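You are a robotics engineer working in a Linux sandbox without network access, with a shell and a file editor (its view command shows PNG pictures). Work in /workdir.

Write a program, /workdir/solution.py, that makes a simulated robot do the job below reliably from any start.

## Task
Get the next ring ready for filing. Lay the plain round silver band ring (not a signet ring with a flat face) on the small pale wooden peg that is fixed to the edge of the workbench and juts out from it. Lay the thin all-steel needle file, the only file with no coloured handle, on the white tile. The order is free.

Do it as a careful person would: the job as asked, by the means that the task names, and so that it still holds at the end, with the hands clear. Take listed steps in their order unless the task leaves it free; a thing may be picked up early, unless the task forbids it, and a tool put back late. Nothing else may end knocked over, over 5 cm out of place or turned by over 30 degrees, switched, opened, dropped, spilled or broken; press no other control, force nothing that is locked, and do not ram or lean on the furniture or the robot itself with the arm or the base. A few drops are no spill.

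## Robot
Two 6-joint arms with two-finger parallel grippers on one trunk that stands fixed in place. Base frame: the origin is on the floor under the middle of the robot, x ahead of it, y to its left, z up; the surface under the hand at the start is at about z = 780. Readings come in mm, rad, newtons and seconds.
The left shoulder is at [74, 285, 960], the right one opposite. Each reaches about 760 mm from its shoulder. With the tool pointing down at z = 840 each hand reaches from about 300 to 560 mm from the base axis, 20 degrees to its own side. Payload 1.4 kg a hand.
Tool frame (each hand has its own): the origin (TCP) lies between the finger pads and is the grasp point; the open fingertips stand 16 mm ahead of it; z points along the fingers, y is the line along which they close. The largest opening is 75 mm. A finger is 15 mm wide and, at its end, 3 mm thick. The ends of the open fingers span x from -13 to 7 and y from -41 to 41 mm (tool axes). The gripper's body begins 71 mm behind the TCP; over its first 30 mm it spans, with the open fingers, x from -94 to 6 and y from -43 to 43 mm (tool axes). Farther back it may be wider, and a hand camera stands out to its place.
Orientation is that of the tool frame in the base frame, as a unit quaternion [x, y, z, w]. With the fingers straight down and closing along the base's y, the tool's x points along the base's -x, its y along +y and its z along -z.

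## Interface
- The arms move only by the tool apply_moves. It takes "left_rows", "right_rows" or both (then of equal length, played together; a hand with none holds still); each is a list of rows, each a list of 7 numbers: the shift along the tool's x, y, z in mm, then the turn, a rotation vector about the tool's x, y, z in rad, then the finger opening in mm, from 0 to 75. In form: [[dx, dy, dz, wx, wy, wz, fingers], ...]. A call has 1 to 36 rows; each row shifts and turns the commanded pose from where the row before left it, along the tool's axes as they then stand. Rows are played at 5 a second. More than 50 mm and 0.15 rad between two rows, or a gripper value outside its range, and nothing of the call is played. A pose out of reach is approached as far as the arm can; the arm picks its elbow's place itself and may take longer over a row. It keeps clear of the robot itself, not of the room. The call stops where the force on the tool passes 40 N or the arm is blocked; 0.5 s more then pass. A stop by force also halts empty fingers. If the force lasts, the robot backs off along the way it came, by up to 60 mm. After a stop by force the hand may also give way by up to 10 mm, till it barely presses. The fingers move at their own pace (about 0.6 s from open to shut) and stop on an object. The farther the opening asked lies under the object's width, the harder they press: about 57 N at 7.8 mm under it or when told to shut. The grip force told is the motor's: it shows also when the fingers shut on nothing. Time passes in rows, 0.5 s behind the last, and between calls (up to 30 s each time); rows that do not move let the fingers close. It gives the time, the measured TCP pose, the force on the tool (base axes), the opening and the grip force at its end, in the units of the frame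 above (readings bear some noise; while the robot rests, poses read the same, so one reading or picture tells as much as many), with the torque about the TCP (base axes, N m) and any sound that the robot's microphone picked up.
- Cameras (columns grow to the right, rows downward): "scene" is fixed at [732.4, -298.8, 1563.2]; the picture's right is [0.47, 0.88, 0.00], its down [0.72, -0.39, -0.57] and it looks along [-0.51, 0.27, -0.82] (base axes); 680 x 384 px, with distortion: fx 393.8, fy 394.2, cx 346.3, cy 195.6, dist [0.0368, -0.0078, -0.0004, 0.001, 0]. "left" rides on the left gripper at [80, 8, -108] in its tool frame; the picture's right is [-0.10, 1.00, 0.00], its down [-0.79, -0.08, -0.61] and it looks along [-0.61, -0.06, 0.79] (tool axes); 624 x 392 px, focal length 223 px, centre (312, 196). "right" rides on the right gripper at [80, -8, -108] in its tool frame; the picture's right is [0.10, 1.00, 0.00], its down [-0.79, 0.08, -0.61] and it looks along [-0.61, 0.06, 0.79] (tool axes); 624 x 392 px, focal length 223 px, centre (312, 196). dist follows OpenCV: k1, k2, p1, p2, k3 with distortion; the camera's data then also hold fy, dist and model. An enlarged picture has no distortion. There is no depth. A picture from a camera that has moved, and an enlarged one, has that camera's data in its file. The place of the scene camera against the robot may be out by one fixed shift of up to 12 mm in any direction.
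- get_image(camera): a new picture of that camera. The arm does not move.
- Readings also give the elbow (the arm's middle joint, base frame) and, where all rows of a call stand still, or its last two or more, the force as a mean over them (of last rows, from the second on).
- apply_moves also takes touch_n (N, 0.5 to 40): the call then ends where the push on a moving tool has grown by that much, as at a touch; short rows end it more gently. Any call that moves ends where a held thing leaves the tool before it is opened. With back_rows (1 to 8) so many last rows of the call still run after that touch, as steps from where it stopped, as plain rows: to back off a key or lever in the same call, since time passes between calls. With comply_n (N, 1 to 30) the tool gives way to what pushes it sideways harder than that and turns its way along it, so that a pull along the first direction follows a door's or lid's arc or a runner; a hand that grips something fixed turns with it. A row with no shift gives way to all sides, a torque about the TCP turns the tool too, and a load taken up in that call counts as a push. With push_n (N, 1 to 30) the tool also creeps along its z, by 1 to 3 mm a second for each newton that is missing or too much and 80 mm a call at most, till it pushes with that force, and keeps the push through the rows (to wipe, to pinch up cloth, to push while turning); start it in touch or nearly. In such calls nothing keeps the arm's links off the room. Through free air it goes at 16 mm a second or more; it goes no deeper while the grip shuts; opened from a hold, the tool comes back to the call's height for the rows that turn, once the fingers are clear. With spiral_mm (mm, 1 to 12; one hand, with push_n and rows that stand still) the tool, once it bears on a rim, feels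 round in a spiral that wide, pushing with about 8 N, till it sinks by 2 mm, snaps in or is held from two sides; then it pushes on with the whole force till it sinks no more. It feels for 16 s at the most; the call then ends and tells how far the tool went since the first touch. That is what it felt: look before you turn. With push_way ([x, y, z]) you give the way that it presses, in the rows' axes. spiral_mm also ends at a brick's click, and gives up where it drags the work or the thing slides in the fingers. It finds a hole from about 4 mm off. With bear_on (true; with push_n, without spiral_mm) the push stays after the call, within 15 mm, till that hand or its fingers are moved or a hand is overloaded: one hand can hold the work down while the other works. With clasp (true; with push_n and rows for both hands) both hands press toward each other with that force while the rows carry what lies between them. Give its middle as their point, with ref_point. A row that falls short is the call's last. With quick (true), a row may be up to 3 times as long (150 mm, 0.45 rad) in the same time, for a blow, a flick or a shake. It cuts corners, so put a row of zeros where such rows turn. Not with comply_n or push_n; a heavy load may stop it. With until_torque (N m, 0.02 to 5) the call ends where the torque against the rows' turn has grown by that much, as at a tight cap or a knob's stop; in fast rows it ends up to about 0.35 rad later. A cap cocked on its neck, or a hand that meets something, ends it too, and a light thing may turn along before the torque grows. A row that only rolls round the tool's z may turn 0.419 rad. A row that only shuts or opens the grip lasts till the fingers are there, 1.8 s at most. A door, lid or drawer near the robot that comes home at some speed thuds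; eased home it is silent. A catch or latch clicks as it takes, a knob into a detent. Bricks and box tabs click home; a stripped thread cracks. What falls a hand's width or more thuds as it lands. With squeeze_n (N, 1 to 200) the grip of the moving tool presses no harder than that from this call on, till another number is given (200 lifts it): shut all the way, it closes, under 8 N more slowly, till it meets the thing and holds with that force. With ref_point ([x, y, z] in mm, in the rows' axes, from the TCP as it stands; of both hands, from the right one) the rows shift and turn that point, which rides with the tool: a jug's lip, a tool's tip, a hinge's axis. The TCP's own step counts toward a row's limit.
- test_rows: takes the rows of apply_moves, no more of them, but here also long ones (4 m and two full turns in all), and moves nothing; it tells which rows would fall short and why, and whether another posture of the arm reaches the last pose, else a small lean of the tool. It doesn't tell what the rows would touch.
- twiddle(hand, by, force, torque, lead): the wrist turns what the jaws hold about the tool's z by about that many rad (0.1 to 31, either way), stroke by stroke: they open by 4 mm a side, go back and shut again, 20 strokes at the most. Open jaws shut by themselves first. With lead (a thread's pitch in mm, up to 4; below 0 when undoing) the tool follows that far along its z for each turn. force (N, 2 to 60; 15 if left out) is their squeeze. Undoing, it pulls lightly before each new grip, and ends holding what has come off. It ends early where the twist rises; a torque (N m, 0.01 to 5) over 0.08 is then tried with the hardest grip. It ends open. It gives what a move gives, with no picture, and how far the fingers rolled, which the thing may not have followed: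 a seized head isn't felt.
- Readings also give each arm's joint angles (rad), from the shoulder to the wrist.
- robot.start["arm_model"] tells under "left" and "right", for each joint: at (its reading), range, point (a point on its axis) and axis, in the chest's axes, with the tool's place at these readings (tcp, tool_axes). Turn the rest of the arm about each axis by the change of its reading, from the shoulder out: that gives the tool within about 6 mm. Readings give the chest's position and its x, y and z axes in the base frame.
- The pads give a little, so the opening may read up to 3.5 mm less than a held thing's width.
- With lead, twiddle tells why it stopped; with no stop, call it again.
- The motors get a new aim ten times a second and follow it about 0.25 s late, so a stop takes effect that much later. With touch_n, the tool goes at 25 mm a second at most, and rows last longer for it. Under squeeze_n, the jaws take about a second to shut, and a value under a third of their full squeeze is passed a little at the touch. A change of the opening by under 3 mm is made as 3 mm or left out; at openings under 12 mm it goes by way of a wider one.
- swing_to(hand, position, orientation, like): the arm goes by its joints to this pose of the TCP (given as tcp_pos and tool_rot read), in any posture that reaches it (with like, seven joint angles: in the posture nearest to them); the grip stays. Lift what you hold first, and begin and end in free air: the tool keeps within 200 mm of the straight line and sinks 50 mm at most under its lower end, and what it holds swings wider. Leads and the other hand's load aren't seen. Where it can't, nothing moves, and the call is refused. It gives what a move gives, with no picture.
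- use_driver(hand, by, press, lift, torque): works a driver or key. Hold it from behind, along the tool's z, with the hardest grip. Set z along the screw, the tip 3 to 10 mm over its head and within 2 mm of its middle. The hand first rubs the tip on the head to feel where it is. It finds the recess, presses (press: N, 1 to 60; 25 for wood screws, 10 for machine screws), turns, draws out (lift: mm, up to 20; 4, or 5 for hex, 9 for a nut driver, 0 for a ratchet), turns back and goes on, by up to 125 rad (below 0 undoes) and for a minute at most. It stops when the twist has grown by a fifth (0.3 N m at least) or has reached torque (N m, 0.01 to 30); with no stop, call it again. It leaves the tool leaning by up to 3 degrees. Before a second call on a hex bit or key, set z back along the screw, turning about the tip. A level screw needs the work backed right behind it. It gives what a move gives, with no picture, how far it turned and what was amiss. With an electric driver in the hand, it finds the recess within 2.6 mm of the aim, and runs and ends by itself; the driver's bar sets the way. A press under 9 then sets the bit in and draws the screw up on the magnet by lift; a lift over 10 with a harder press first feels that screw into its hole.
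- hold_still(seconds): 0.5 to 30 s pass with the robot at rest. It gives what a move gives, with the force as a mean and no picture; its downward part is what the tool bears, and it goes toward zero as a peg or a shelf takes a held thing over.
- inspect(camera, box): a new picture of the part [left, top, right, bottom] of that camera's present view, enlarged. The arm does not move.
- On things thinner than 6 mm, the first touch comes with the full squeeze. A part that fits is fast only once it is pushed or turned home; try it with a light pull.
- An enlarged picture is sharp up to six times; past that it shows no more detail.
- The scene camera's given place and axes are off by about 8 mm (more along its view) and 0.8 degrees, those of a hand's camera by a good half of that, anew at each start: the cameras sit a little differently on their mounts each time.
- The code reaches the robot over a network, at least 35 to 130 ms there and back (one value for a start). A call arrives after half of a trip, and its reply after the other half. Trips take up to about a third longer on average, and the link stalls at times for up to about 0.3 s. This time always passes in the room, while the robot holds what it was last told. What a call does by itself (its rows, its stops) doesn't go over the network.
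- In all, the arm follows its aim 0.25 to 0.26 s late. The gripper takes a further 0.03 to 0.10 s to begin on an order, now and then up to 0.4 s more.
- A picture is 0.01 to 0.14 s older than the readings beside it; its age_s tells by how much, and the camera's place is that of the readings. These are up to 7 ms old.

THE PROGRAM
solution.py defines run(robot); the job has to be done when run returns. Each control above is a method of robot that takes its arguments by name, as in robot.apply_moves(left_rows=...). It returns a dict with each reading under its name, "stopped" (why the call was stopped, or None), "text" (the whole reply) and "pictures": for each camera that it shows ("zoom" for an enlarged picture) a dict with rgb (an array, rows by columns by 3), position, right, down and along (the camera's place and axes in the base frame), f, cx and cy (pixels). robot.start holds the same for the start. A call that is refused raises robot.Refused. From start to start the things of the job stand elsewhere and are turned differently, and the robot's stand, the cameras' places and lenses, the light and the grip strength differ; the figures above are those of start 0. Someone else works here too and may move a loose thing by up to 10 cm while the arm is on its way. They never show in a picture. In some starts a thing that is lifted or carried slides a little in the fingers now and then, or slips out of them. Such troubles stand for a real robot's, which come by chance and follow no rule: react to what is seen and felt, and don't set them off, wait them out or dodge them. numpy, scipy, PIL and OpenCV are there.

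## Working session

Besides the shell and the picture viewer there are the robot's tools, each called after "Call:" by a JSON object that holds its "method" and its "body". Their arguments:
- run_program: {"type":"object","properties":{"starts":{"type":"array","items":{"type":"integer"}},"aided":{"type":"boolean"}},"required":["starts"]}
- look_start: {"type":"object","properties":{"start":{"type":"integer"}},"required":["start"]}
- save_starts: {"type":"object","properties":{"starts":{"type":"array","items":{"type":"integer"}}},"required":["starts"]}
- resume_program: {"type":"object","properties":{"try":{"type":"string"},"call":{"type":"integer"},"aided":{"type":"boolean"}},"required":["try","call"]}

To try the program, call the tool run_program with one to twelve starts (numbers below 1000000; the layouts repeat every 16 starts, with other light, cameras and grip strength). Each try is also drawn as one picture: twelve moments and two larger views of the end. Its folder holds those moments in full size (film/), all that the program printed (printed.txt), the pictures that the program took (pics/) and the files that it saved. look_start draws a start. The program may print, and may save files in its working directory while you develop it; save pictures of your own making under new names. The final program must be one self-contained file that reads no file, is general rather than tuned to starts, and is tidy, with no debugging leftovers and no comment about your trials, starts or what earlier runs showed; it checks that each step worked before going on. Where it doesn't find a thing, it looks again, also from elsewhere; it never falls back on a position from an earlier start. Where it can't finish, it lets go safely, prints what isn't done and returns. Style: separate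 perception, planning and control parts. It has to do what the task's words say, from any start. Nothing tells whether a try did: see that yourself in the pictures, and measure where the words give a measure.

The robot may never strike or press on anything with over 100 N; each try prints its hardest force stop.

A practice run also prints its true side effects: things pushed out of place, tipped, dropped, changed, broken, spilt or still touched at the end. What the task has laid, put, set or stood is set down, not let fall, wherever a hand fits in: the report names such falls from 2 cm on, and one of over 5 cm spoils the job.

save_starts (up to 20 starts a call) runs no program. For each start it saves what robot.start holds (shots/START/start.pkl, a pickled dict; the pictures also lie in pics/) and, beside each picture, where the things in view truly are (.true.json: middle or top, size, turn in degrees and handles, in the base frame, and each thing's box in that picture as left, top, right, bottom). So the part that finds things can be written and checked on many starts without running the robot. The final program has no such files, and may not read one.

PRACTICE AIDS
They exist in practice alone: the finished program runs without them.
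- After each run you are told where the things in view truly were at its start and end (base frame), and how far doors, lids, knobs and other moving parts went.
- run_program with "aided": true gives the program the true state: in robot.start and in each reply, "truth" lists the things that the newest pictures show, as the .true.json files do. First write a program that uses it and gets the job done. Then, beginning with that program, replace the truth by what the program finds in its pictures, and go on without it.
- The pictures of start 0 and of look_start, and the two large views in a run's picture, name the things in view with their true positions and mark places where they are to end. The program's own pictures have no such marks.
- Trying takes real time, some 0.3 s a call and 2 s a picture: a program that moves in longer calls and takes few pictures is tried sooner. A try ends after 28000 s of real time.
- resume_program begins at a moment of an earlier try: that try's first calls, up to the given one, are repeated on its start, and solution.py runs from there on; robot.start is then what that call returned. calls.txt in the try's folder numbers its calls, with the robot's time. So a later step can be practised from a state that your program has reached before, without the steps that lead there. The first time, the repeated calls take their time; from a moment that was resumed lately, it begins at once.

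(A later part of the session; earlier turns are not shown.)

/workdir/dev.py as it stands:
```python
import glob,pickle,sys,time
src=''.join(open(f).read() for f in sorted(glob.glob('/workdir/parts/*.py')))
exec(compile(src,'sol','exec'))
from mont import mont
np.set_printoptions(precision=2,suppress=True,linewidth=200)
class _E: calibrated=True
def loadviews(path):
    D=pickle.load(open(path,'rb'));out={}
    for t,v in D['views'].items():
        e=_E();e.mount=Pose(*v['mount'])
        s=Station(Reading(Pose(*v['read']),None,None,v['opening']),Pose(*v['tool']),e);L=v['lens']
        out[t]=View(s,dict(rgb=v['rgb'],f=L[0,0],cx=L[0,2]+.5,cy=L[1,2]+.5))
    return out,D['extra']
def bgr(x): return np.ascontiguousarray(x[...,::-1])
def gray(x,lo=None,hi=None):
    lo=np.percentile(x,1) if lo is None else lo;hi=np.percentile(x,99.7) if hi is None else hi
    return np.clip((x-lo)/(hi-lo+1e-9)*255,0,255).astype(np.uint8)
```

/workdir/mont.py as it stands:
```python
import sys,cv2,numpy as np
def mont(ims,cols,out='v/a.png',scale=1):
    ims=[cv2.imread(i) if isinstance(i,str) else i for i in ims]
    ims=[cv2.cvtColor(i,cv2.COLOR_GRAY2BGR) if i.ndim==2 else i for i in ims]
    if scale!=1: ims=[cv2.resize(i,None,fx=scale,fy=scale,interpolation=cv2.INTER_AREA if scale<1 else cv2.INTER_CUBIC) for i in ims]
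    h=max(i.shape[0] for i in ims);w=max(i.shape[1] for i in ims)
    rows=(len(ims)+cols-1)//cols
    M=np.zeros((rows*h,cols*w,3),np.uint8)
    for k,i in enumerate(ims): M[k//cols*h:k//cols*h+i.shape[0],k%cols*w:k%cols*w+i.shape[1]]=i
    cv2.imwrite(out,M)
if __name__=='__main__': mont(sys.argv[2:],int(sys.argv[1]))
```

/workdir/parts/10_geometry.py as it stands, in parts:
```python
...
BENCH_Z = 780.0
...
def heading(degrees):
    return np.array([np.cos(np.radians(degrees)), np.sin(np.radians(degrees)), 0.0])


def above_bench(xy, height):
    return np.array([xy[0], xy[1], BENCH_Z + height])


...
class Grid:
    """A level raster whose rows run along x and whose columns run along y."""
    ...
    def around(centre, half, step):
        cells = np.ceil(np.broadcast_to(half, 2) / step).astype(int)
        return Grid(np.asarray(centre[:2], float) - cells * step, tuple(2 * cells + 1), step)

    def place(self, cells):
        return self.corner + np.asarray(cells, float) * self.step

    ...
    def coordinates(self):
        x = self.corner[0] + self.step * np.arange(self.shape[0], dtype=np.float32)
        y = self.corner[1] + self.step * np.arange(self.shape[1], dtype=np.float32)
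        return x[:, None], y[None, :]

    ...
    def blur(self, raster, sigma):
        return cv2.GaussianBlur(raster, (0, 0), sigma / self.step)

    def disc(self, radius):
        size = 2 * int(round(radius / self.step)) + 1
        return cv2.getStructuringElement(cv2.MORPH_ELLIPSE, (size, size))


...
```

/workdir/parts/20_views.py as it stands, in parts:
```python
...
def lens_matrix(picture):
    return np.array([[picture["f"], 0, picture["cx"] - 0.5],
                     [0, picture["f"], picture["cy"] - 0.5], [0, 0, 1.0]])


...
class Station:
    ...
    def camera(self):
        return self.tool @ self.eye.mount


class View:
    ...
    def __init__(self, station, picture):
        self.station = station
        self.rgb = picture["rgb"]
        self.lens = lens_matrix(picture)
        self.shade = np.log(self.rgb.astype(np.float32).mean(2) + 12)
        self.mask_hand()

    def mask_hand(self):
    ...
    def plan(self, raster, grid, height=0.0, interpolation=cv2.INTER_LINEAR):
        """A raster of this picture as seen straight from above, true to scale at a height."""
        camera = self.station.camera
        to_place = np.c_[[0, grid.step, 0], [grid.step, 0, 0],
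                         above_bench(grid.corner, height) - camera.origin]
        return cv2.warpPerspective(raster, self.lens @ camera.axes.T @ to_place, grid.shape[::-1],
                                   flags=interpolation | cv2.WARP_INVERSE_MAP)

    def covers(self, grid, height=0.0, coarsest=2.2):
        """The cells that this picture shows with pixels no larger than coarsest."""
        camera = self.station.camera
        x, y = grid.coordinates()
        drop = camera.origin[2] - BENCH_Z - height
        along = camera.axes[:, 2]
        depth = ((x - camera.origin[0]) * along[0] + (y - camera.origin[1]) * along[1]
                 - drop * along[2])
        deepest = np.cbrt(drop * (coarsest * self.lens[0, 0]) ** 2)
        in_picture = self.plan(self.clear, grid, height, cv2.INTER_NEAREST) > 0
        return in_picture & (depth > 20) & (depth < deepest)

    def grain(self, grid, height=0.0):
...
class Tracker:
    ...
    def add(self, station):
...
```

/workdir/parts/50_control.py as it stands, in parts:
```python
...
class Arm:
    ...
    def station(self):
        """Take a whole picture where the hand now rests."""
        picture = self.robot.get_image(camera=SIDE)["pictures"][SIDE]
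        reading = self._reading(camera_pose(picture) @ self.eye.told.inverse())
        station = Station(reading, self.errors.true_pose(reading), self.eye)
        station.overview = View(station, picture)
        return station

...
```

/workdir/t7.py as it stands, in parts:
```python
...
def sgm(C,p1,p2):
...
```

View /workdir/v/a.png

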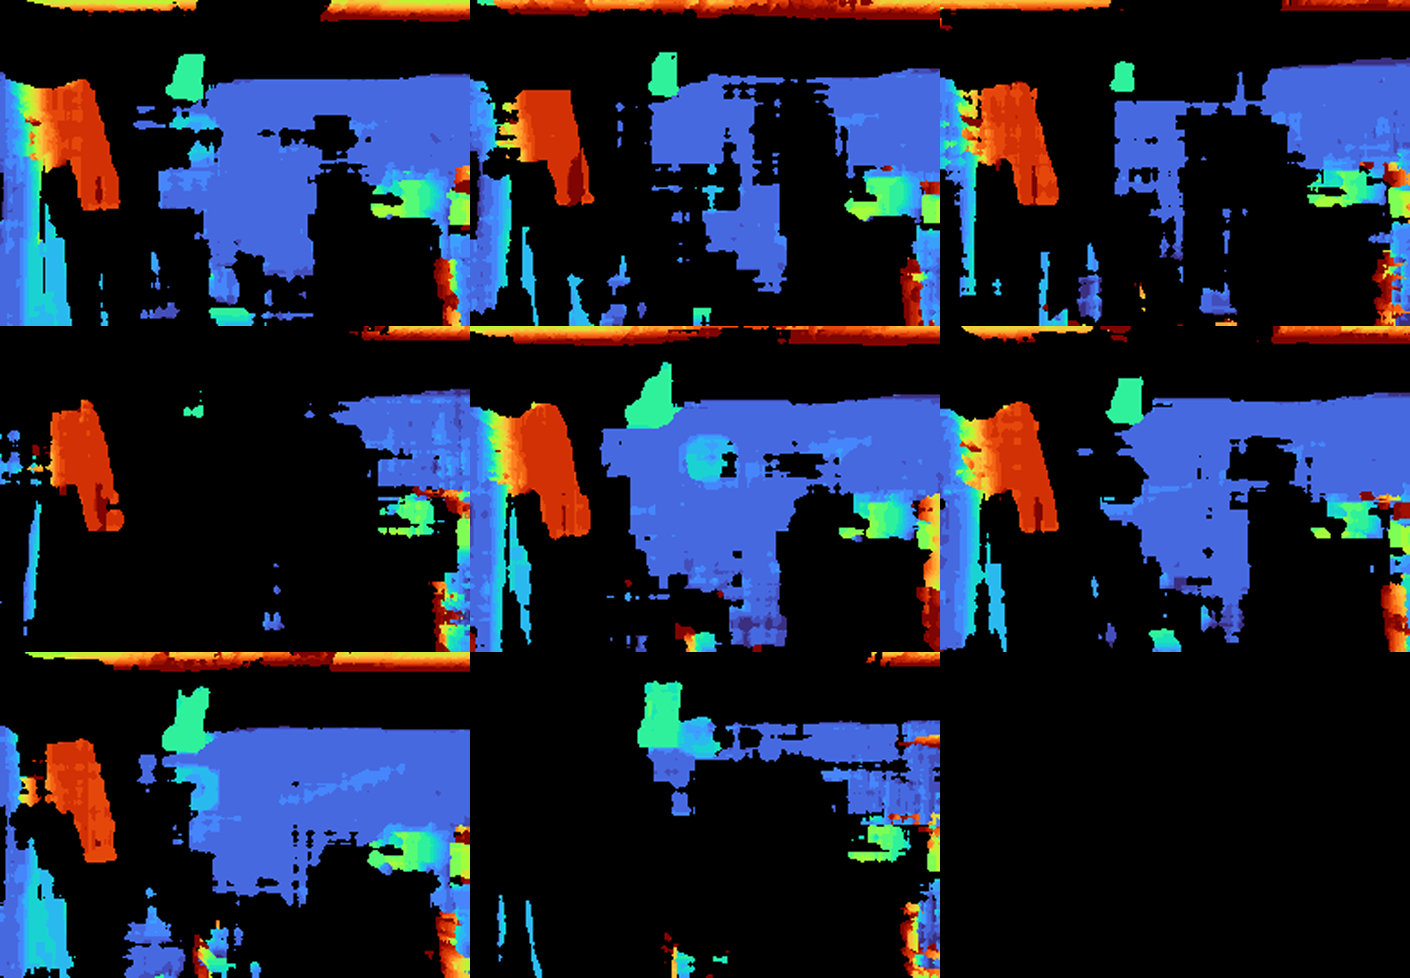

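```bash
cd /workdir; cat > t8.py <<'E'
from t7 import *
def sweep(views,grid,levels,fine=0.6,broad=3.5,win=1.0):
    costs=[];feats=[]
    for v in views:
        col=np.log(v.rgb.astype(np.float32)+12)
        px=(v.station.camera.origin[2]-BENCH_Z)/v.lens[0,0]
        B=lambda x,s:cv2.GaussianBlur(x,(0,0),s/px)
        sh=col.mean(2)
        hp=B(sh,fine)-B(sh,broad)
        hp=hp/np.sqrt(B(hp*hp,2.0)+0.02**2)
        ch=B(np.dstack([col[...,0]-col[...,2],col[...,1]-col[...,2],sh*0.25]),1.0)
        feats.append(np.dstack([hp,ch*3]))
    for h in levels:
        P=[v.plan(f,grid,h) for v,f in zip(views,feats)];C=[v.covers(grid,h) for v in views]
        tot=np.zeros(grid.shape,np.float32);n=np.zeros(grid.shape,np.float32)
        for i,j in itertools.combinations(range(len(views)),2):
            d=P[i]-P[j];d=d*d
            c=np.minimum(d[...,0],1.0)+np.minimum(d[...,1:].sum(2),1.0)*0.7
            m=C[i]&C[j];tot+=c*m;n+=m
        costs.append(grid.blur((tot+0.6*0.5)/(n+0.5),win))
    return np.array(costs)
if __name__=='__main__':
  ims=[];im2=[]
  g=Grid.around((250,-140),(90,130),1.0);lv=np.arange(-8,44,2.0)
  for p in sorted(glob.glob('runs/00[57]*/views.pkl')):
    V,T=loadviews(p);t0=time.time()
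    C=sweep([V['v%d'%k] for k in range(5)],g,lv,win=1.0)
    C[lv==0]-=0.04
    S=sgm(C,0.3,0.8);k=S.argmin(0);Hh=lv[k]
    im=cv2.applyColorMap(gray(Hh,-8,42),cv2.COLORMAP_TURBO)
    ims.append(im);im2.append(gray(g.blur(np.take_along_axis(C,k[None],0)[0],2),0,1))
  mont(ims[:4]+im2[:4]+ims[4:]+im2[4:],4,scale=1.4)
E
python3 t8.py
```

```text
(no output)
```

View /workdir/v/a.png

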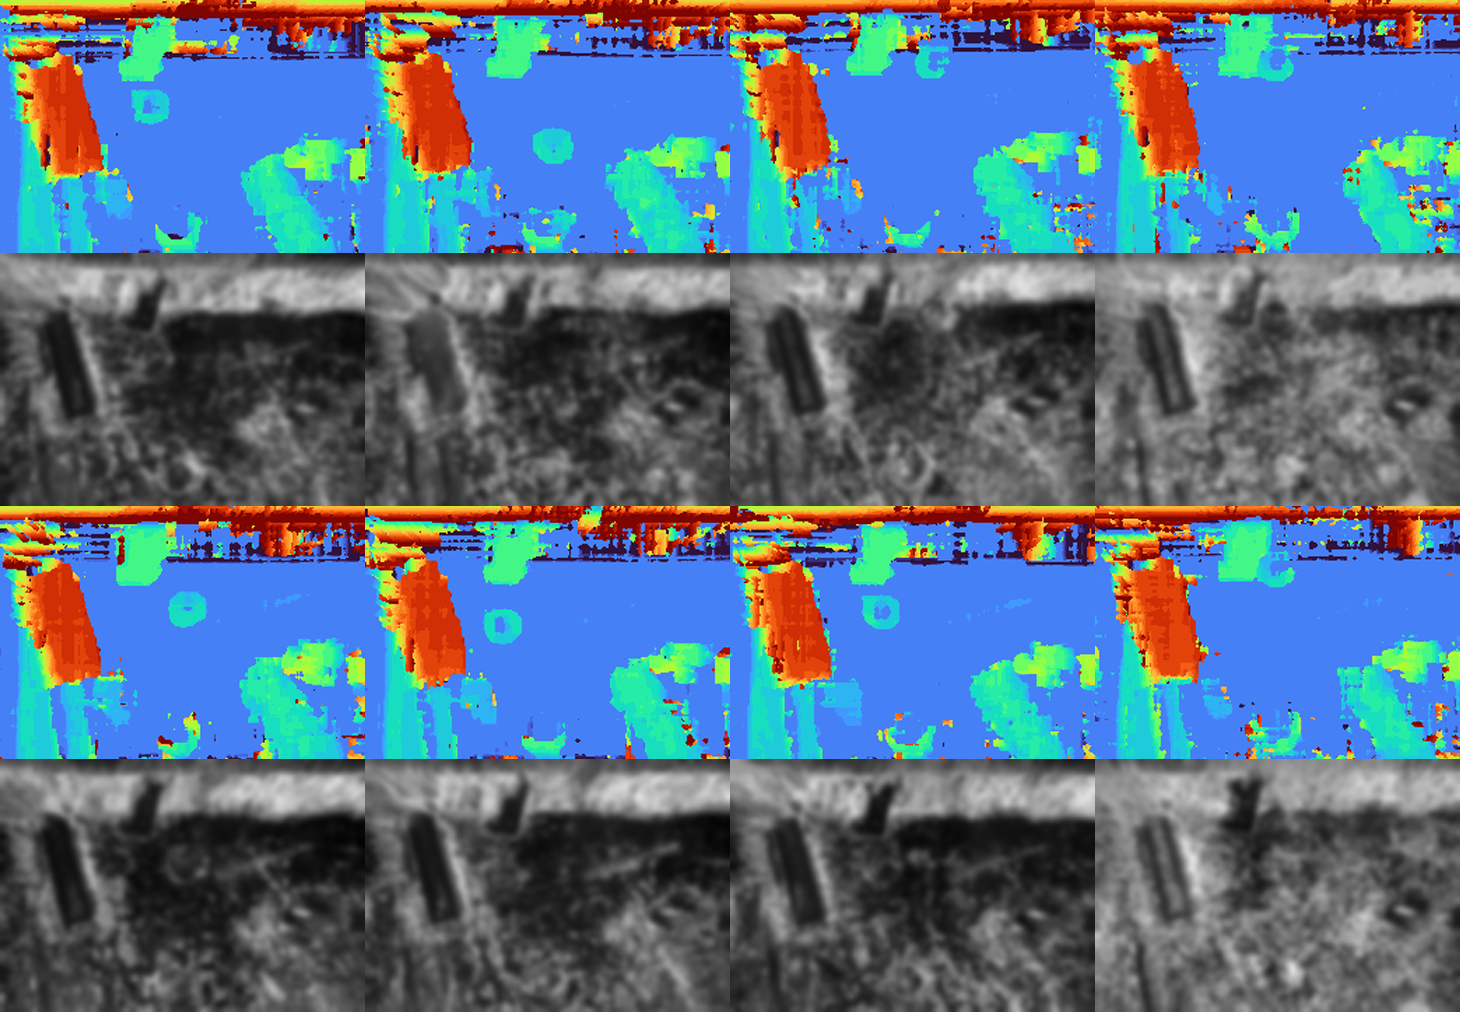

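```bash
cd /workdir; python3 - <<'E'
s=open('/workdir/parts/20_views.py').read()
s=s.replace('''        self.rgb = picture["rgb"]
        self.lens = lens_matrix(picture)
        self.shade = np.log(self.rgb.astype(np.float32).mean(2) + 12)
''','''        self.rgb = picture["rgb"]
        self.lens = lens_matrix(picture)
        self.colour = np.log(self.rgb.astype(np.float32) + 12)
        self.shade = np.log(self.rgb.astype(np.float32).mean(2) + 12)
''')
s=s.replace('''    def covers(self, grid, height=0.0, coarsest=2.2):
        """The cells that this picture shows with pixels no larger than coarsest."""
        camera = self.station.camera
        x, y = grid.coordinates()
        drop = camera.origin[2] - BENCH_Z - height
        along = camera.axes[:, 2]
        depth = ((x - camera.origin[0]) * along[0] + (y - camera.origin[1]) * along[1]
                 - drop * along[2])
        deepest = np.cbrt(drop * (coarsest * self.lens[0, 0]) ** 2)
        in_picture = self.plan(self.clear, grid, height, cv2.INTER_NEAREST) > 0
        return in_picture & (depth > 20) & (depth < deepest)
''','''    def detail(self, grid, height=0.0):
        """Pixels per square millimetre in each cell; zero where the picture doesn't show it."""
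        camera = self.station.camera
        x, y = grid.coordinates()
        shift = (above_bench((0, 0), height) - camera.origin).astype(np.float32)
        along = camera.axes[:, 2].astype(np.float32)
        depth = x * along[0] + y * along[1] + shift @ along
        shown = self.plan(self.clear, grid, height, cv2.INTER_NEAREST) * (depth > 20)
        return shown * np.float32(-shift[2] * self.lens[0, 0] ** 2) / np.maximum(depth, 20) ** 3

    def covers(self, grid, height=0.0, coarsest=2.2):
        """The cells that this picture shows with pixels no larger than coarsest."""
        return self.detail(grid, height) > coarsest ** -2
''')
open('/workdir/parts/20_views.py','w').write(s)
s=open('/workdir/parts/10_geometry.py').read()
s=s.replace('''        x = self.corner[0] + self.step * np.arange(self.shape[0], dtype=np.float32)
        y = self.corner[1] + self.step * np.arange(self.shape[1], dtype=np.float32)
        return x[:, None], y[None, :]''','''        x, y = (np.float32(start + self.step * np.arange(count))
                for start, count in zip(self.corner, self.shape))
        return x[:, None], y[None, :]''')
open('/workdir/parts/10_geometry.py','w').write(s)
E
cat > parts/30_things.py <<'E'
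# ======================================================================================
# Perception: the things on the bench
# ======================================================================================

RIM_RADIUS, RING_WIDTH, RING_HEIGHT = 9.9, 21.0, 9.0
FILE_LENGTH, HANDLE_LENGTH, FILE_THICKNESS = 140.0, 68.0, 3.2


def blend(views, grid, height):
    """The views' mean log colour as seen from above, and the cells where it is known."""
    total, weights = np.zeros(grid.shape + (3,), np.float32), np.zeros(grid.shape, np.float32)
    for view in views:
        detail = view.detail(grid, height)
        inside = cv2.distanceTransform((detail > 0.25).astype(np.uint8), cv2.DIST_L2, 3)
        weight = detail * np.minimum(inside * grid.step / 8, 1) ** 2
        total += view.plan(view.colour, grid, height, cv2.INTER_CUBIC) * weight[..., None]
        weights += weight
    known = weights > 0
    colour = total / np.maximum(weights, 1e-9)[..., None]
    if known.any():
        nearest = ndimage.distance_transform_edt(~known, return_distances=False,
                                                 return_indices=True)
        colour = colour[tuple(nearest)]
    return colour, known


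def peaks(scores, grid, apart, count):
    """The places and values of the highest peaks that lie apart."""
    scores, found = scores.copy(), []
    for _ in range(count):
        row, column = np.unravel_index(scores.argmax(), scores.shape)
        found.append((grid.place((row, column)), float(scores[row, column])))
        cv2.circle(scores, (int(column), int(row)), int(apart / grid.step), float(scores.min()), -1)
    return found


@dataclass
class Ring:
    """The middle of the band's upper rim, its height over the bench, and how clearly it shows."""
    place: np.ndarray
    top: float
    score: float


def rim_score(ridges):
    """How well the brightness ridges of a circle's sectors make up one closed silver rim."""
    ordered = np.sort(np.clip(ridges, -0.1, 0.3), axis=0)
    return (ordered.mean(0) + ordered[:len(ordered) // 2].mean(0)) / 2


def ring_candidates(views, grid, top, count=3):
    colour, known = blend(views, grid, top)
    whiteness = colour.min(2)
    x, y = Grid.around((0, 0), RIM_RADIUS + 4, grid.step).coordinates()
    off_rim = np.abs(np.hypot(x, y) - RIM_RADIUS)
    sectors = np.floor(np.arctan2(y, x) / (2 * np.pi) * 12) % 12
    ridges = []
    for sector in range(12):
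        rim, beside = (np.exp(-2 * (off_rim - d) ** 2) * (sectors == sector) for d in (0, 2))
        ridges.append(cv2.filter2D(whiteness, -1, rim / rim.sum() - beside / beside.sum()))
    scores = rim_score(np.array(ridges)) * known
    return [Ring(place, top, score) for place, score in peaks(scores, grid, RING_WIDTH / 2, count)]


@dataclass
class File:
    """The file's middle, its heading from handle to point in degrees, and how clearly it shows."""
    place: np.ndarray
    yaw: float
    score: float

    def along(self, distances):
        return self.place + np.multiply.outer(distances, heading(self.yaw)[:2])


def file_scores(strip, step):
    """Scores for a file that points along the columns: a dark rod that goes on as a cut blade.

    The strip holds the brightest colour channel, so that no coloured handle is dark in it.
    """
    def shifted(raster, across, along):
        return np.roll(raster, (-round(across / step), -round(along / step)), (0, 1))

    def mean_along(raster, first, last):
        return shifted(cv2.blur(raster, (round((last - first) / step), 1)), 0, (first + last) / 2)

    core = cv2.GaussianBlur(strip, (0, 0), 1.5 / step, sigmaY=0.6 / step)
    flanks = [shifted(core, across, 0) for across in (-3.5, 3.5)]
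    dark = np.clip(np.minimum(*flanks) - core, -0.1, 0.3)
    ridge = cv2.GaussianBlur(strip, (0, 0), 0.5 / step)
    ridge = np.minimum(np.abs(ridge - cv2.GaussianBlur(strip, (0, 0), 2.0 / step)), 0.2)
    ridge = cv2.GaussianBlur(ridge, (0, 0), 1.0 / step)
    ridge -= np.maximum(shifted(ridge, -6, 0), shifted(ridge, 6, 0))
    butt, shoulder = -FILE_LENGTH / 2, HANDLE_LENGTH - FILE_LENGTH / 2
    handle = mean_along(dark, butt, shoulder)
    blade = mean_along(ridge, shoulder, shoulder + 50)
    paler = mean_along(core, shoulder, shoulder + 25) - mean_along(core, shoulder - 25, shoulder)
    beyond = np.maximum(mean_along(dark, butt - 14, butt), 0)
    parts = np.clip([handle - beyond / 2, 3 * blade, paler / 2], 0, None)
    return np.cbrt(parts.prod(0))


def find_files(views, centre, half, yaws, step=0.8, height=FILE_THICKNESS / 2):
    """The best file for each of the headings, with its middle within half of the centre."""
    reach = np.hypot(*np.broadcast_to(half, 2))
    grid = Grid.around(centre, np.add(half, FILE_LENGTH / 2 + 16), step)
    colour, known = blend(views, grid, height)
    frame = Grid.around((0, 0), (reach + 8, reach + FILE_LENGTH / 2 + 16), step)
    across, along = frame.coordinates()
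    brightest, found = colour.max(2), []
    for yaw in yaws:
        cos, sin, _ = heading(yaw).astype(np.float32)
        dx, dy = along * cos - across * sin, along * sin + across * cos
        rows, columns = (d / step + (n - 1) / 2 for d, n in zip((dx, dy), grid.shape))
        strip = cv2.remap(brightest, columns, rows, cv2.INTER_LINEAR, None, cv2.BORDER_REPLICATE)
        allowed = cv2.remap(known.astype(np.uint8), columns, rows, cv2.INTER_NEAREST)
        allowed = allowed & (np.abs(dx) <= np.max(half)) & (np.abs(dy) <= np.max(half))
        scores = file_scores(strip, step) * allowed
        best = np.unravel_index(scores.argmax(), scores.shape)
        found.append(File(np.add(centre, (dx[best], dy[best])), yaw, float(scores[best])))
    return sorted(found, key=lambda file: -file.score)


E
cat > t9.py <<'E'
from dev import *
g=Grid.around((400,-170),(230,330),0.5)
for p in sorted(glob.glob('runs/00[57]*/views.pkl')):
    V,T=loadviews(p);vs=[v for t,v in V.items() if t[0]=='v'];t0=time.time()
    c=ring_candidates(vs,g,9.0);t1=time.time()
    print(p[5:15],[(r.place,round(r.score,3)) for r in c],'%.1f'%(t1-t0))
    f=find_files(vs,(400,-170),(230,300),np.arange(0,360,3.),step=1.0)
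    o=[x for x in f if np.linalg.norm(x.place-f[0].place)>20][:2]
    print('     ',[(x.place,x.yaw,round(x.score,3)) for x in f[:1]+o],'%.1f'%(time.time()-t1))
E
python3 t9.py | sed 's/array//g;s/np.float64//g'
```

```text
005_start0 [(([ 236., -162.]), 0.3), (([ 318. , -144.5]), 0.162), (([ 190., -483.]), 0.101)] 1.1Traceback (most recent call last):
  File "/workdir/t9.py", line 7, in <module>
    f=find_files(vs,(400,-170),(230,300),np.arange(0,360,3.),step=1.0)
  File "sol", line 669, in find_files
cv2.error: OpenCV(4.12.0) /io/opencv/modules/imgproc/src/imgwarp.cpp:1821: error: (-215:Assertion failed) ((map1.type() == CV_32FC2 || map1.type() == CV_16SC2) && map2.empty()) || (map1.type() == CV_32FC1 && map2.type() == CV_32FC1) in function 'remap'
```

```bash
cd /workdir; sed -i 's|rows, columns = (d / step + (n - 1) / 2 for d, n in zip((dx, dy), grid.shape))|rows, columns = (d / step + int(n) // 2 for d, n in zip((dx, dy), grid.shape))|' parts/30_things.py; python3 t9.py | sed 's/array//g;s/np.float64//g'
```

```text
005_start0 [(([ 236., -162.]), 0.3), (([ 318. , -144.5]), 0.162), (([ 190., -483.]), 0.101)] 1.0
      [(([ 242.63, -112.83]), (108.0), 0.318), (([376., -31.]), (90.0), 0.303), (([ 375., -209.]), (270.0), 0.274)] 2.3
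005_start1 [(([ 263., -136.]), 0.3), (([ 316. , -141.5]), 0.125), (([ 202., -167.]), 0.083)] 0.9
      [(([376., -28.]), (90.0), 0.348), (([ 240.75, -110.29]), (108.0), 0.295), (([ 241.08, -110.09]), (105.0), 0.292)] 2.2
005_start3 [(([ 206., -126.]), 0.289), (([ 314. , -144.5]), 0.115), (([ 201., -171.]), 0.085)] 0.9
      [(([ 238.83, -114.07]), (108.0), 0.326), (([370., -29.]), (90.0), 0.313), (([ 439.39, -239.7 ]), (279.0), 0.28)] 2.2
005_start5 [(([ 206. , -141.5]), 0.3), (([ 314.5, -142. ]), 0.169), (([ 201.5, -166.5]), 0.092)] 1.0
      [(([ 239.6 , -108.42]), (105.0), 0.303), (([374., -28.]), (90.0), 0.302), (([ 373., -207.]), (270.0), 0.283)] 2.3
005_start6 [(([ 233., -138.]), 0.3), (([ 317.5, -146. ]), 0.186), (([ 203.5, -171.5]), 0.099)] 1.0
      [(([ 241.99, -114.09]), (108.0), 0.309), (([375., -31.]), (90.0), 0.307), (([375.,  -8.]), (270.0), 0.277)] 2.3
005_start7 [(([ 245.5, -172. ]), 0.3), (([ 317., -144.]), 0.142), (([ 203., -170.]), 0.108)] 0.9
      [(([ 241.06, -111.24]), (108.0), 0.319), (([375., -30.]), (90.0), 0.286), (([375.39,  -6.06]), (273.0), 0.268)] 2.3
007_start0 [(([ 235.5, -162. ]), 0.3), (([ 316., -144.]), 0.17), (([ 204. , -169.5]), 0.104)] 1.0
      [(([ 242.32, -111.88]), (108.0), 0.329), (([376., -31.]), (90.0), 0.284), (([ 375., -213.]), (270.0), 0.274)] 2.3
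007_start5 [(([ 207. , -141.5]), 0.274), (([ 313.5, -142. ]), 0.187), (([ 201., -167.]), 0.11)] 1.0
      [(([ 239.49, -109.65]), (108.0), 0.308), (([373., -28.]), (90.0), 0.297), (([ 474., -407.]), (180.0), 0.275)] 2.5
```

```bash
cd /workdir; python3 - <<'E'
s=open('/workdir/parts/30_things.py').read()
a=s.index('def file_scores');b=s.index('def find_files')
s=s[:a]+'''def file_scores(strip, step):
    """Scores for a file that points along the columns: a dark rod that goes on as a cut blade."""
    def shifted(raster, across, along):
        return np.roll(raster, (-round(across / step), -round(along / step)), (0, 1))

    def means(raster, first, last, parts=1):
        length = (last - first) / parts
        smooth = cv2.blur(raster, (round(length / step), 1))
        return np.array([shifted(smooth, 0, first + (k + 0.5) * length) for k in range(parts)])

    core = cv2.GaussianBlur(strip, (0, 0), 1.0 / step, sigmaY=0.6 / step)
    dark = np.minimum(shifted(core, -3.5, 0), shifted(core, 3.5, 0)) - core
    dark = np.clip(dark, -0.1, 0.35)
    fine, broad = (cv2.GaussianBlur(strip, (0, 0), sigma / step) for sigma in (0.5, 2.0))
    busy = cv2.GaussianBlur(np.minimum(np.abs(fine - broad), 0.2), (0, 0), 1.0 / step)
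    busy -= (shifted(busy, -6, 0) + shifted(busy, 6, 0)) / 2
    butt, shoulder = -FILE_LENGTH / 2, HANDLE_LENGTH - FILE_LENGTH / 2
    rod = means(dark, butt, shoulder, 4)
    rod = (rod.min(0) + rod.mean(0)) / 2 - np.maximum(means(dark, butt - 14, butt)[0], 0)
    blade = means(busy, shoulder, shoulder + 48, 3).min(0)
    paler = means(core, shoulder, shoulder + 48, 4).min(0) - means(core, butt, shoulder, 4).max(0)
    return np.cbrt(np.clip([rod, 3 * blade, paler], 0, 0.5).prod(0))


def colourfulness(colour, known):
    """How far each cell's hue is from that of the surroundings at large."""
    if not known.any():
        return np.zeros(known.shape, np.float32)
    tint = colour - np.median(colour[known][::7], axis=0)
    return tint.max(2) - tint.min(2)


'''+s[b:]
s=s.replace('''    brightest, found = colour.max(2), []
''','''    shade = colour.mean(2) + 2 * np.maximum(colourfulness(colour, known) - 0.4, 0)
    found = []
''').replace('cv2.remap(brightest,','cv2.remap(shade,')
s=s.replace('''    whiteness = colour.min(2)
''','''    whiteness = colour.min(2)
''').replace('''    scores = rim_score(np.array(ridges)) * known
''','''    coloured = grid.blur(np.maximum(colourfulness(colour, known) - 0.4, 0), RIM_RADIUS / 2)
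    scores = (rim_score(np.array(ridges)) - coloured) * known
''')
open('/workdir/parts/30_things.py','w').write(s)
E
python3 t9.py | sed 's/array//g;s/np.float64//g'
```

```text
005_start0 [(([ 236., -162.]), 0.3), (([ 190., -483.]), 0.101), (([ 204. , -169.5]), 0.089)] 1.3
      [(([ 372.79, -319.63]), (93.0), 0.338), (([374.24, 102.72]), (267.0), 0.337), (([ 377.55, -139.78]), (87.0), 0.296)] 3.4
005_start1 [(([ 263., -136.]), 0.3), (([ 202., -167.]), 0.083), (([332.5, -50. ]), 0.073)] 1.2
      [(([ 484.16, -245.51]), (87.0), 0.356), (([ 370.59, -315.74]), (93.0), 0.315), (([373.5 , 107.77]), (267.0), 0.302)] 3.5
005_start3 [(([ 206., -126.]), 0.289), (([ 201., -171.]), 0.085), (([266.5, -46. ]), 0.077)] 1.2
      [(([ 238.83, -114.07]), (108.0), 0.342), (([367.68,  64.63]), (93.0), 0.338), (([ 484., -237.]), (90.0), 0.325)] 3.3
005_start5 [(([ 206. , -141.5]), 0.3), (([ 201.5, -166.5]), 0.092), (([ 534.5, -120. ]), 0.076)] 1.1
      [(([ 370.33, -310.75]), (93.0), 0.349), (([371.97, 116.86]), (267.0), 0.324), (([ 484.16, -245.51]), (87.0), 0.312)] 3.2
005_start6 [(([ 233., -138.]), 0.3), (([ 203.5, -171.5]), 0.099), (([ 317.5, -146. ]), 0.078)] 1.2
      [(([ 241.04, -114.4 ]), (108.0), 0.342), (([ 486., -240.]), (90.0), 0.33), (([ 374.08, -358.9 ]), (267.0), 0.326)] 3.5
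005_start7 [(([ 245.5, -172. ]), 0.3), (([ 203., -170.]), 0.108), (([269.5, -45.5]), 0.081)] 1.1
      [(([ 240.44, -109.34]), (108.0), 0.349), (([ 485., -239.]), (90.0), 0.345), (([ 373.47, -446.99]), (267.0), 0.337)] 3.3
007_start0 [(([ 235.5, -162. ]), 0.3), (([ 316., -144.]), 0.108), (([ 204. , -169.5]), 0.104)] 1.1
      [(([ 372.81, -344.82]), (267.0), 0.351), (([374.3 ,  71.99]), (93.0), 0.334), (([ 241.79, -108.87]), (105.0), 0.311)] 3.3
007_start5 [(([ 207. , -141.5]), 0.274), (([ 201., -167.]), 0.11), (([ 185.5, -163. ]), 0.09)] 1.1
      [(([ 370.13, -338.67]), (267.0), 0.342), (([ 370.12, -306.75]), (93.0), 0.326), (([ 239.49, -109.65]), (108.0), 0.295)] 3.1
```

```bash
cd /workdir; python3 - <<'E'
s=open('/workdir/parts/30_things.py').read()
a=s.index('    core = cv2.GaussianBlur(strip');b=s.index('def colourfulness')
s=s[:a]+'''    def throughout(parts):
        return (parts.min(0) + parts.mean(0)) / 2

    core = cv2.GaussianBlur(strip, (0, 0), 1.0 / step, sigmaY=0.6 / step)
    flanks = np.array([shifted(core, across, 0) for across in (-3.5, 3.5)])
    dark = np.clip(flanks.min(0) - core, -0.1, 0.35)
    bright = np.clip(core - np.minimum(flanks.max(0), 0.2), -0.2, 0.35)
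    butt, shoulder = -FILE_LENGTH / 2, HANDLE_LENGTH - FILE_LENGTH / 2
    rod = throughout(means(dark, butt, shoulder, 4))
    rod -= np.maximum(means(dark, butt - 14, butt)[0], 0)
    blade = throughout(means(bright, shoulder, shoulder + 48, 4))
    return np.sqrt(np.maximum(rod, 0) * np.maximum(blade, 0))


'''+s[b:]
s=s.replace('''    shade = colour.mean(2) + 2 * np.maximum(colourfulness(colour, known) - 0.4, 0)
''','''    if not known.any():
        return []
    coloured = cv2.dilate(grid.blur(colourfulness(colour, known), 1.0), grid.disc(3))
    shade = colour.mean(2) - np.median(colour[known]) + 2 * np.maximum(coloured - 0.5, 0)
''').replace('''goes on as a cut blade."""''','''goes on as a bright blade.

    The strip's shade is zero for the bench's usual brightness.
    """''')
open('/workdir/parts/30_things.py','w').write(s)
E
sed -i 's/print(p\[5:15\].*/pass/' t9.py; python3 t9.py | sed 's/array//g;s/np.float64//g'
```

```text
      [(([ 488.78, -243.68]), (84.0), 0.292), (([ 247., -245.]), (180.0), 0.226), (([ 241.79, -108.87]), (105.0), 0.221)] 2.3
      [(([ 484.32, -242.51]), (87.0), 0.292), (([ 240.56, -108.16]), (105.0), 0.22), (([ 243.02, -241.88]), (177.0), 0.162)] 2.7
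      [(([ 462., -232.]), (90.0), 0.315), (([ 485.37, -241.57]), (87.0), 0.312), (([ 487.21, -239.5 ]), (84.0), 0.255)] 2.5
      [(([ 484.32, -242.51]), (87.0), 0.285), (([ 462., -233.]), (90.0), 0.242), (([ 239.08, -106.49]), (105.0), 0.19)] 2.6
      [(([ 487.26, -243.67]), (87.0), 0.298), (([ 241.99, -114.09]), (108.0), 0.202), (([ 249., -246.]), (180.0), 0.197)] 2.5
      [(([ 486.32, -242.62]), (87.0), 0.298), (([ 464., -234.]), (90.0), 0.291), (([ 439.3 , -232.03]), (93.0), 0.174)] 2.6
      [(([ 486.16, -245.61]), (87.0), 0.258), (([ 241.79, -108.87]), (105.0), 0.247), (([ 471.74, -411.58]), (183.0), 0.182)] 2.6
      [(([ 483.37, -241.46]), (87.0), 0.25), (([ 438., -223.]), (90.0), 0.211), (([ 239.08, -106.49]), (105.0), 0.197)] 2.8
```

```bash
cd /workdir; cat > t10.py <<'E'
from dev import *
g=Grid.around((410,-170),(235,300),1.0);ims=[]
for p in ['runs/005_start0','runs/007_start5']:
    V,T=loadviews(p+'/views.pkl');vs=[v for t,v in V.items() if t[0]=='v']
    c,k=blend(vs,g,2);ims.append(bgr(np.clip(np.exp(c)-12,0,255).astype(np.uint8)*k[...,None]));ims.append(gray(colourfulness(c,k),0,1))
mont(ims,2,scale=1.2)
E
python3 t10.py
```

```text
(no output)
```

View /workdir/v/a.png

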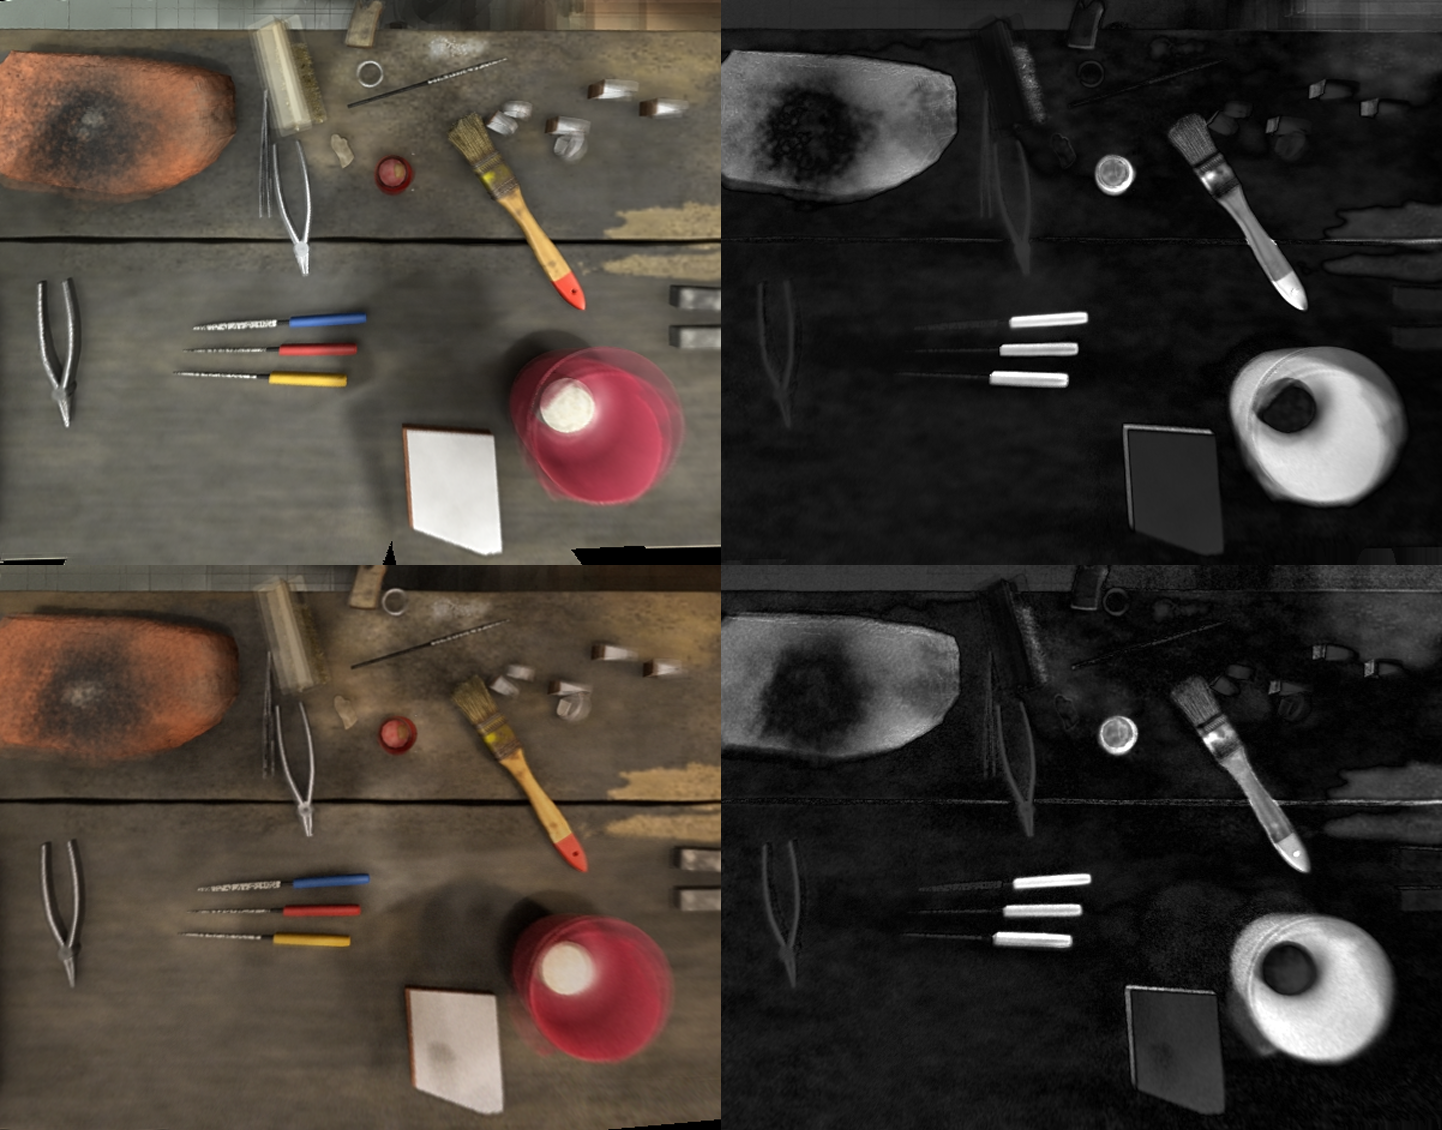

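```bash
cd /workdir; python3 - <<'E'
s=open('/workdir/parts/30_things.py').read()
a=s.index('    core = cv2.GaussianBlur(strip');b=s.index('    butt, shoulder')
s=s[:a]+'''    core = cv2.GaussianBlur(strip[..., 0], (0, 0), 1.0 / step, sigmaY=0.6 / step)
    flanks = np.minimum([shifted(core, across, 0) for across in (-3.5, 3.5)], 0.2)
    dark = np.clip(flanks.min(0) - core, -0.1, 0.5) - strip[..., 1]
    bright = np.clip(core - flanks.max(0), -0.2, 0.3) - strip[..., 1]
'''+s[b:]
s=s.replace('''    shade = colour.mean(2) - np.median(colour[known]) + 2 * np.maximum(coloured - 0.5, 0)
''','''    shade = colour.mean(2)
    layers = np.dstack([shade - np.median(shade[known]), np.clip(coloured - 0.6, 0, 0.4)])
''').replace('cv2.remap(shade,','cv2.remap(layers,').replace('''    The strip's shade is zero for the bench's usual brightness.
''','''    The strip's layers are the shade over the bench's usual one, and a penalty for colour.
''')
open('/workdir/parts/30_things.py','w').write(s)
E
sed -i 's/360,3\./360,2./' t9.py; python3 t9.py | sed 's/array//g;s/np.float64//g'
```

```text
      [(([ 242.94, -112.05]), (106.0), 0.34), (([ 249., -245.]), (180.0), 0.204), (([ 246.3 , -244.68]), (178.0), 0.191)] 4.0
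      [(([ 241.15, -109.44]), (106.0), 0.293), (([ 242.37, -242.54]), (178.0), 0.148), (([372.23, 106.61]), (266.0), 0.14)] 3.8
      [(([ 238.52, -113.12]), (108.0), 0.217), (([ 146.88, -468.42]), (330.0), 0.199), (([ 142.91, -468.21]), (332.0), 0.19)] 4.0
      [(([ 239.92, -108.75]), (106.0), 0.308), (([370.93, 116.73]), (266.0), 0.253), (([ 470.41, -409.69]), (182.0), 0.163)] 4.0
      [(([ 241.02, -112.6 ]), (106.0), 0.226), (([ 249., -246.]), (180.0), 0.181), (([ 472.44, -410.62]), (182.0), 0.17)] 3.9
      [(([ 240.47, -110.67]), (106.0), 0.226), (([ 246.3 , -244.68]), (178.0), 0.199), (([369.65, 112.81]), (266.0), 0.176)] 4.1
      [(([ 242.94, -112.05]), (106.0), 0.346), (([372.65, 112.6 ]), (266.0), 0.189), (([ 494.22, -420.89]), (12.0), 0.177)] 4.4
      [(([ 240.19, -109.71]), (106.0), 0.302), (([369.86, 115.8 ]), (266.0), 0.256), (([ 468.34, -407.76]), (182.0), 0.17)] 4.2
```

```bash
cd /workdir; cat > t11.py <<'E'
from dev import *
ims=[]
for p in sorted(glob.glob('runs/00[57]*/views.pkl')):
    V,T=loadviews(p);vs=[v for t,v in V.items() if t[0]=='v']
    f=find_files(vs,(241,-111),10,np.arange(104,110,.5),step=0.5)[0]
    fz=find_files([V['z1']],(241,-111),10,np.arange(104,110,.5),step=0.5)[0]
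    print(p[5:15],f,fz)
    row=[]
    for w in (vs,[V['z1']]):
        g=Grid.around(f.place,90,0.3);c,k=blend(w,g,1.6);im=bgr(np.clip(np.exp(c)-12,0,255).astype(np.uint8))
        M=cv2.getRotationMatrix2D((300,300),90-f.yaw,1);row.append(cv2.warpAffine(im,M,(600,600))[260:340])
    ims+=row
mont(ims,2,scale=1.2)
E
python3 t11.py| sed 's/array//g;s/np.float64//g'
```

```text
005_start0 File(place=([ 242.99, -112.51]), yaw=(106.0), score=0.3537663221359253) File(place=([ 242.86, -112.03]), yaw=(106.0), score=0.33964142203330994)
005_start1 File(place=([ 241.2, -109.9]), yaw=(106.0), score=0.31369510293006897) File(place=([ 241.7 , -109.77]), yaw=(105.5), score=0.30453211069107056)
005_start3 File(place=([ 238.57, -113.31]), yaw=(107.0), score=0.31714993715286255) File(place=([ 238.57, -113.31]), yaw=(107.0), score=0.31962695717811584)
005_start5 File(place=([ 239.97, -109.22]), yaw=(106.0), score=0.3314496576786041) File(place=([ 240.11, -109.7 ]), yaw=(106.0), score=0.3473973572254181)
005_start6 File(place=([ 241.85, -113.88]), yaw=(106.5), score=0.3025553822517395) File(place=([ 241.71, -113.4 ]), yaw=(106.5), score=0.2879357635974884)
005_start7 File(place=([ 241.14, -111.48]), yaw=(106.5), score=0.29840216040611267) File(place=([ 240.66, -111.62]), yaw=(106.5), score=0.30589407682418823)
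007_start0 File(place=([ 242.86, -112.03]), yaw=(106.0), score=0.3583976626396179) File(place=([ 242.24, -111.69]), yaw=(106.0), score=0.3323362171649933)
007_start5 File(place=([ 240.24, -110.18]), yaw=(106.5), score=0.33453866839408875) File(place=([ 239.49, -109.35]), yaw=(106.0), score=0.3449002206325531)
```

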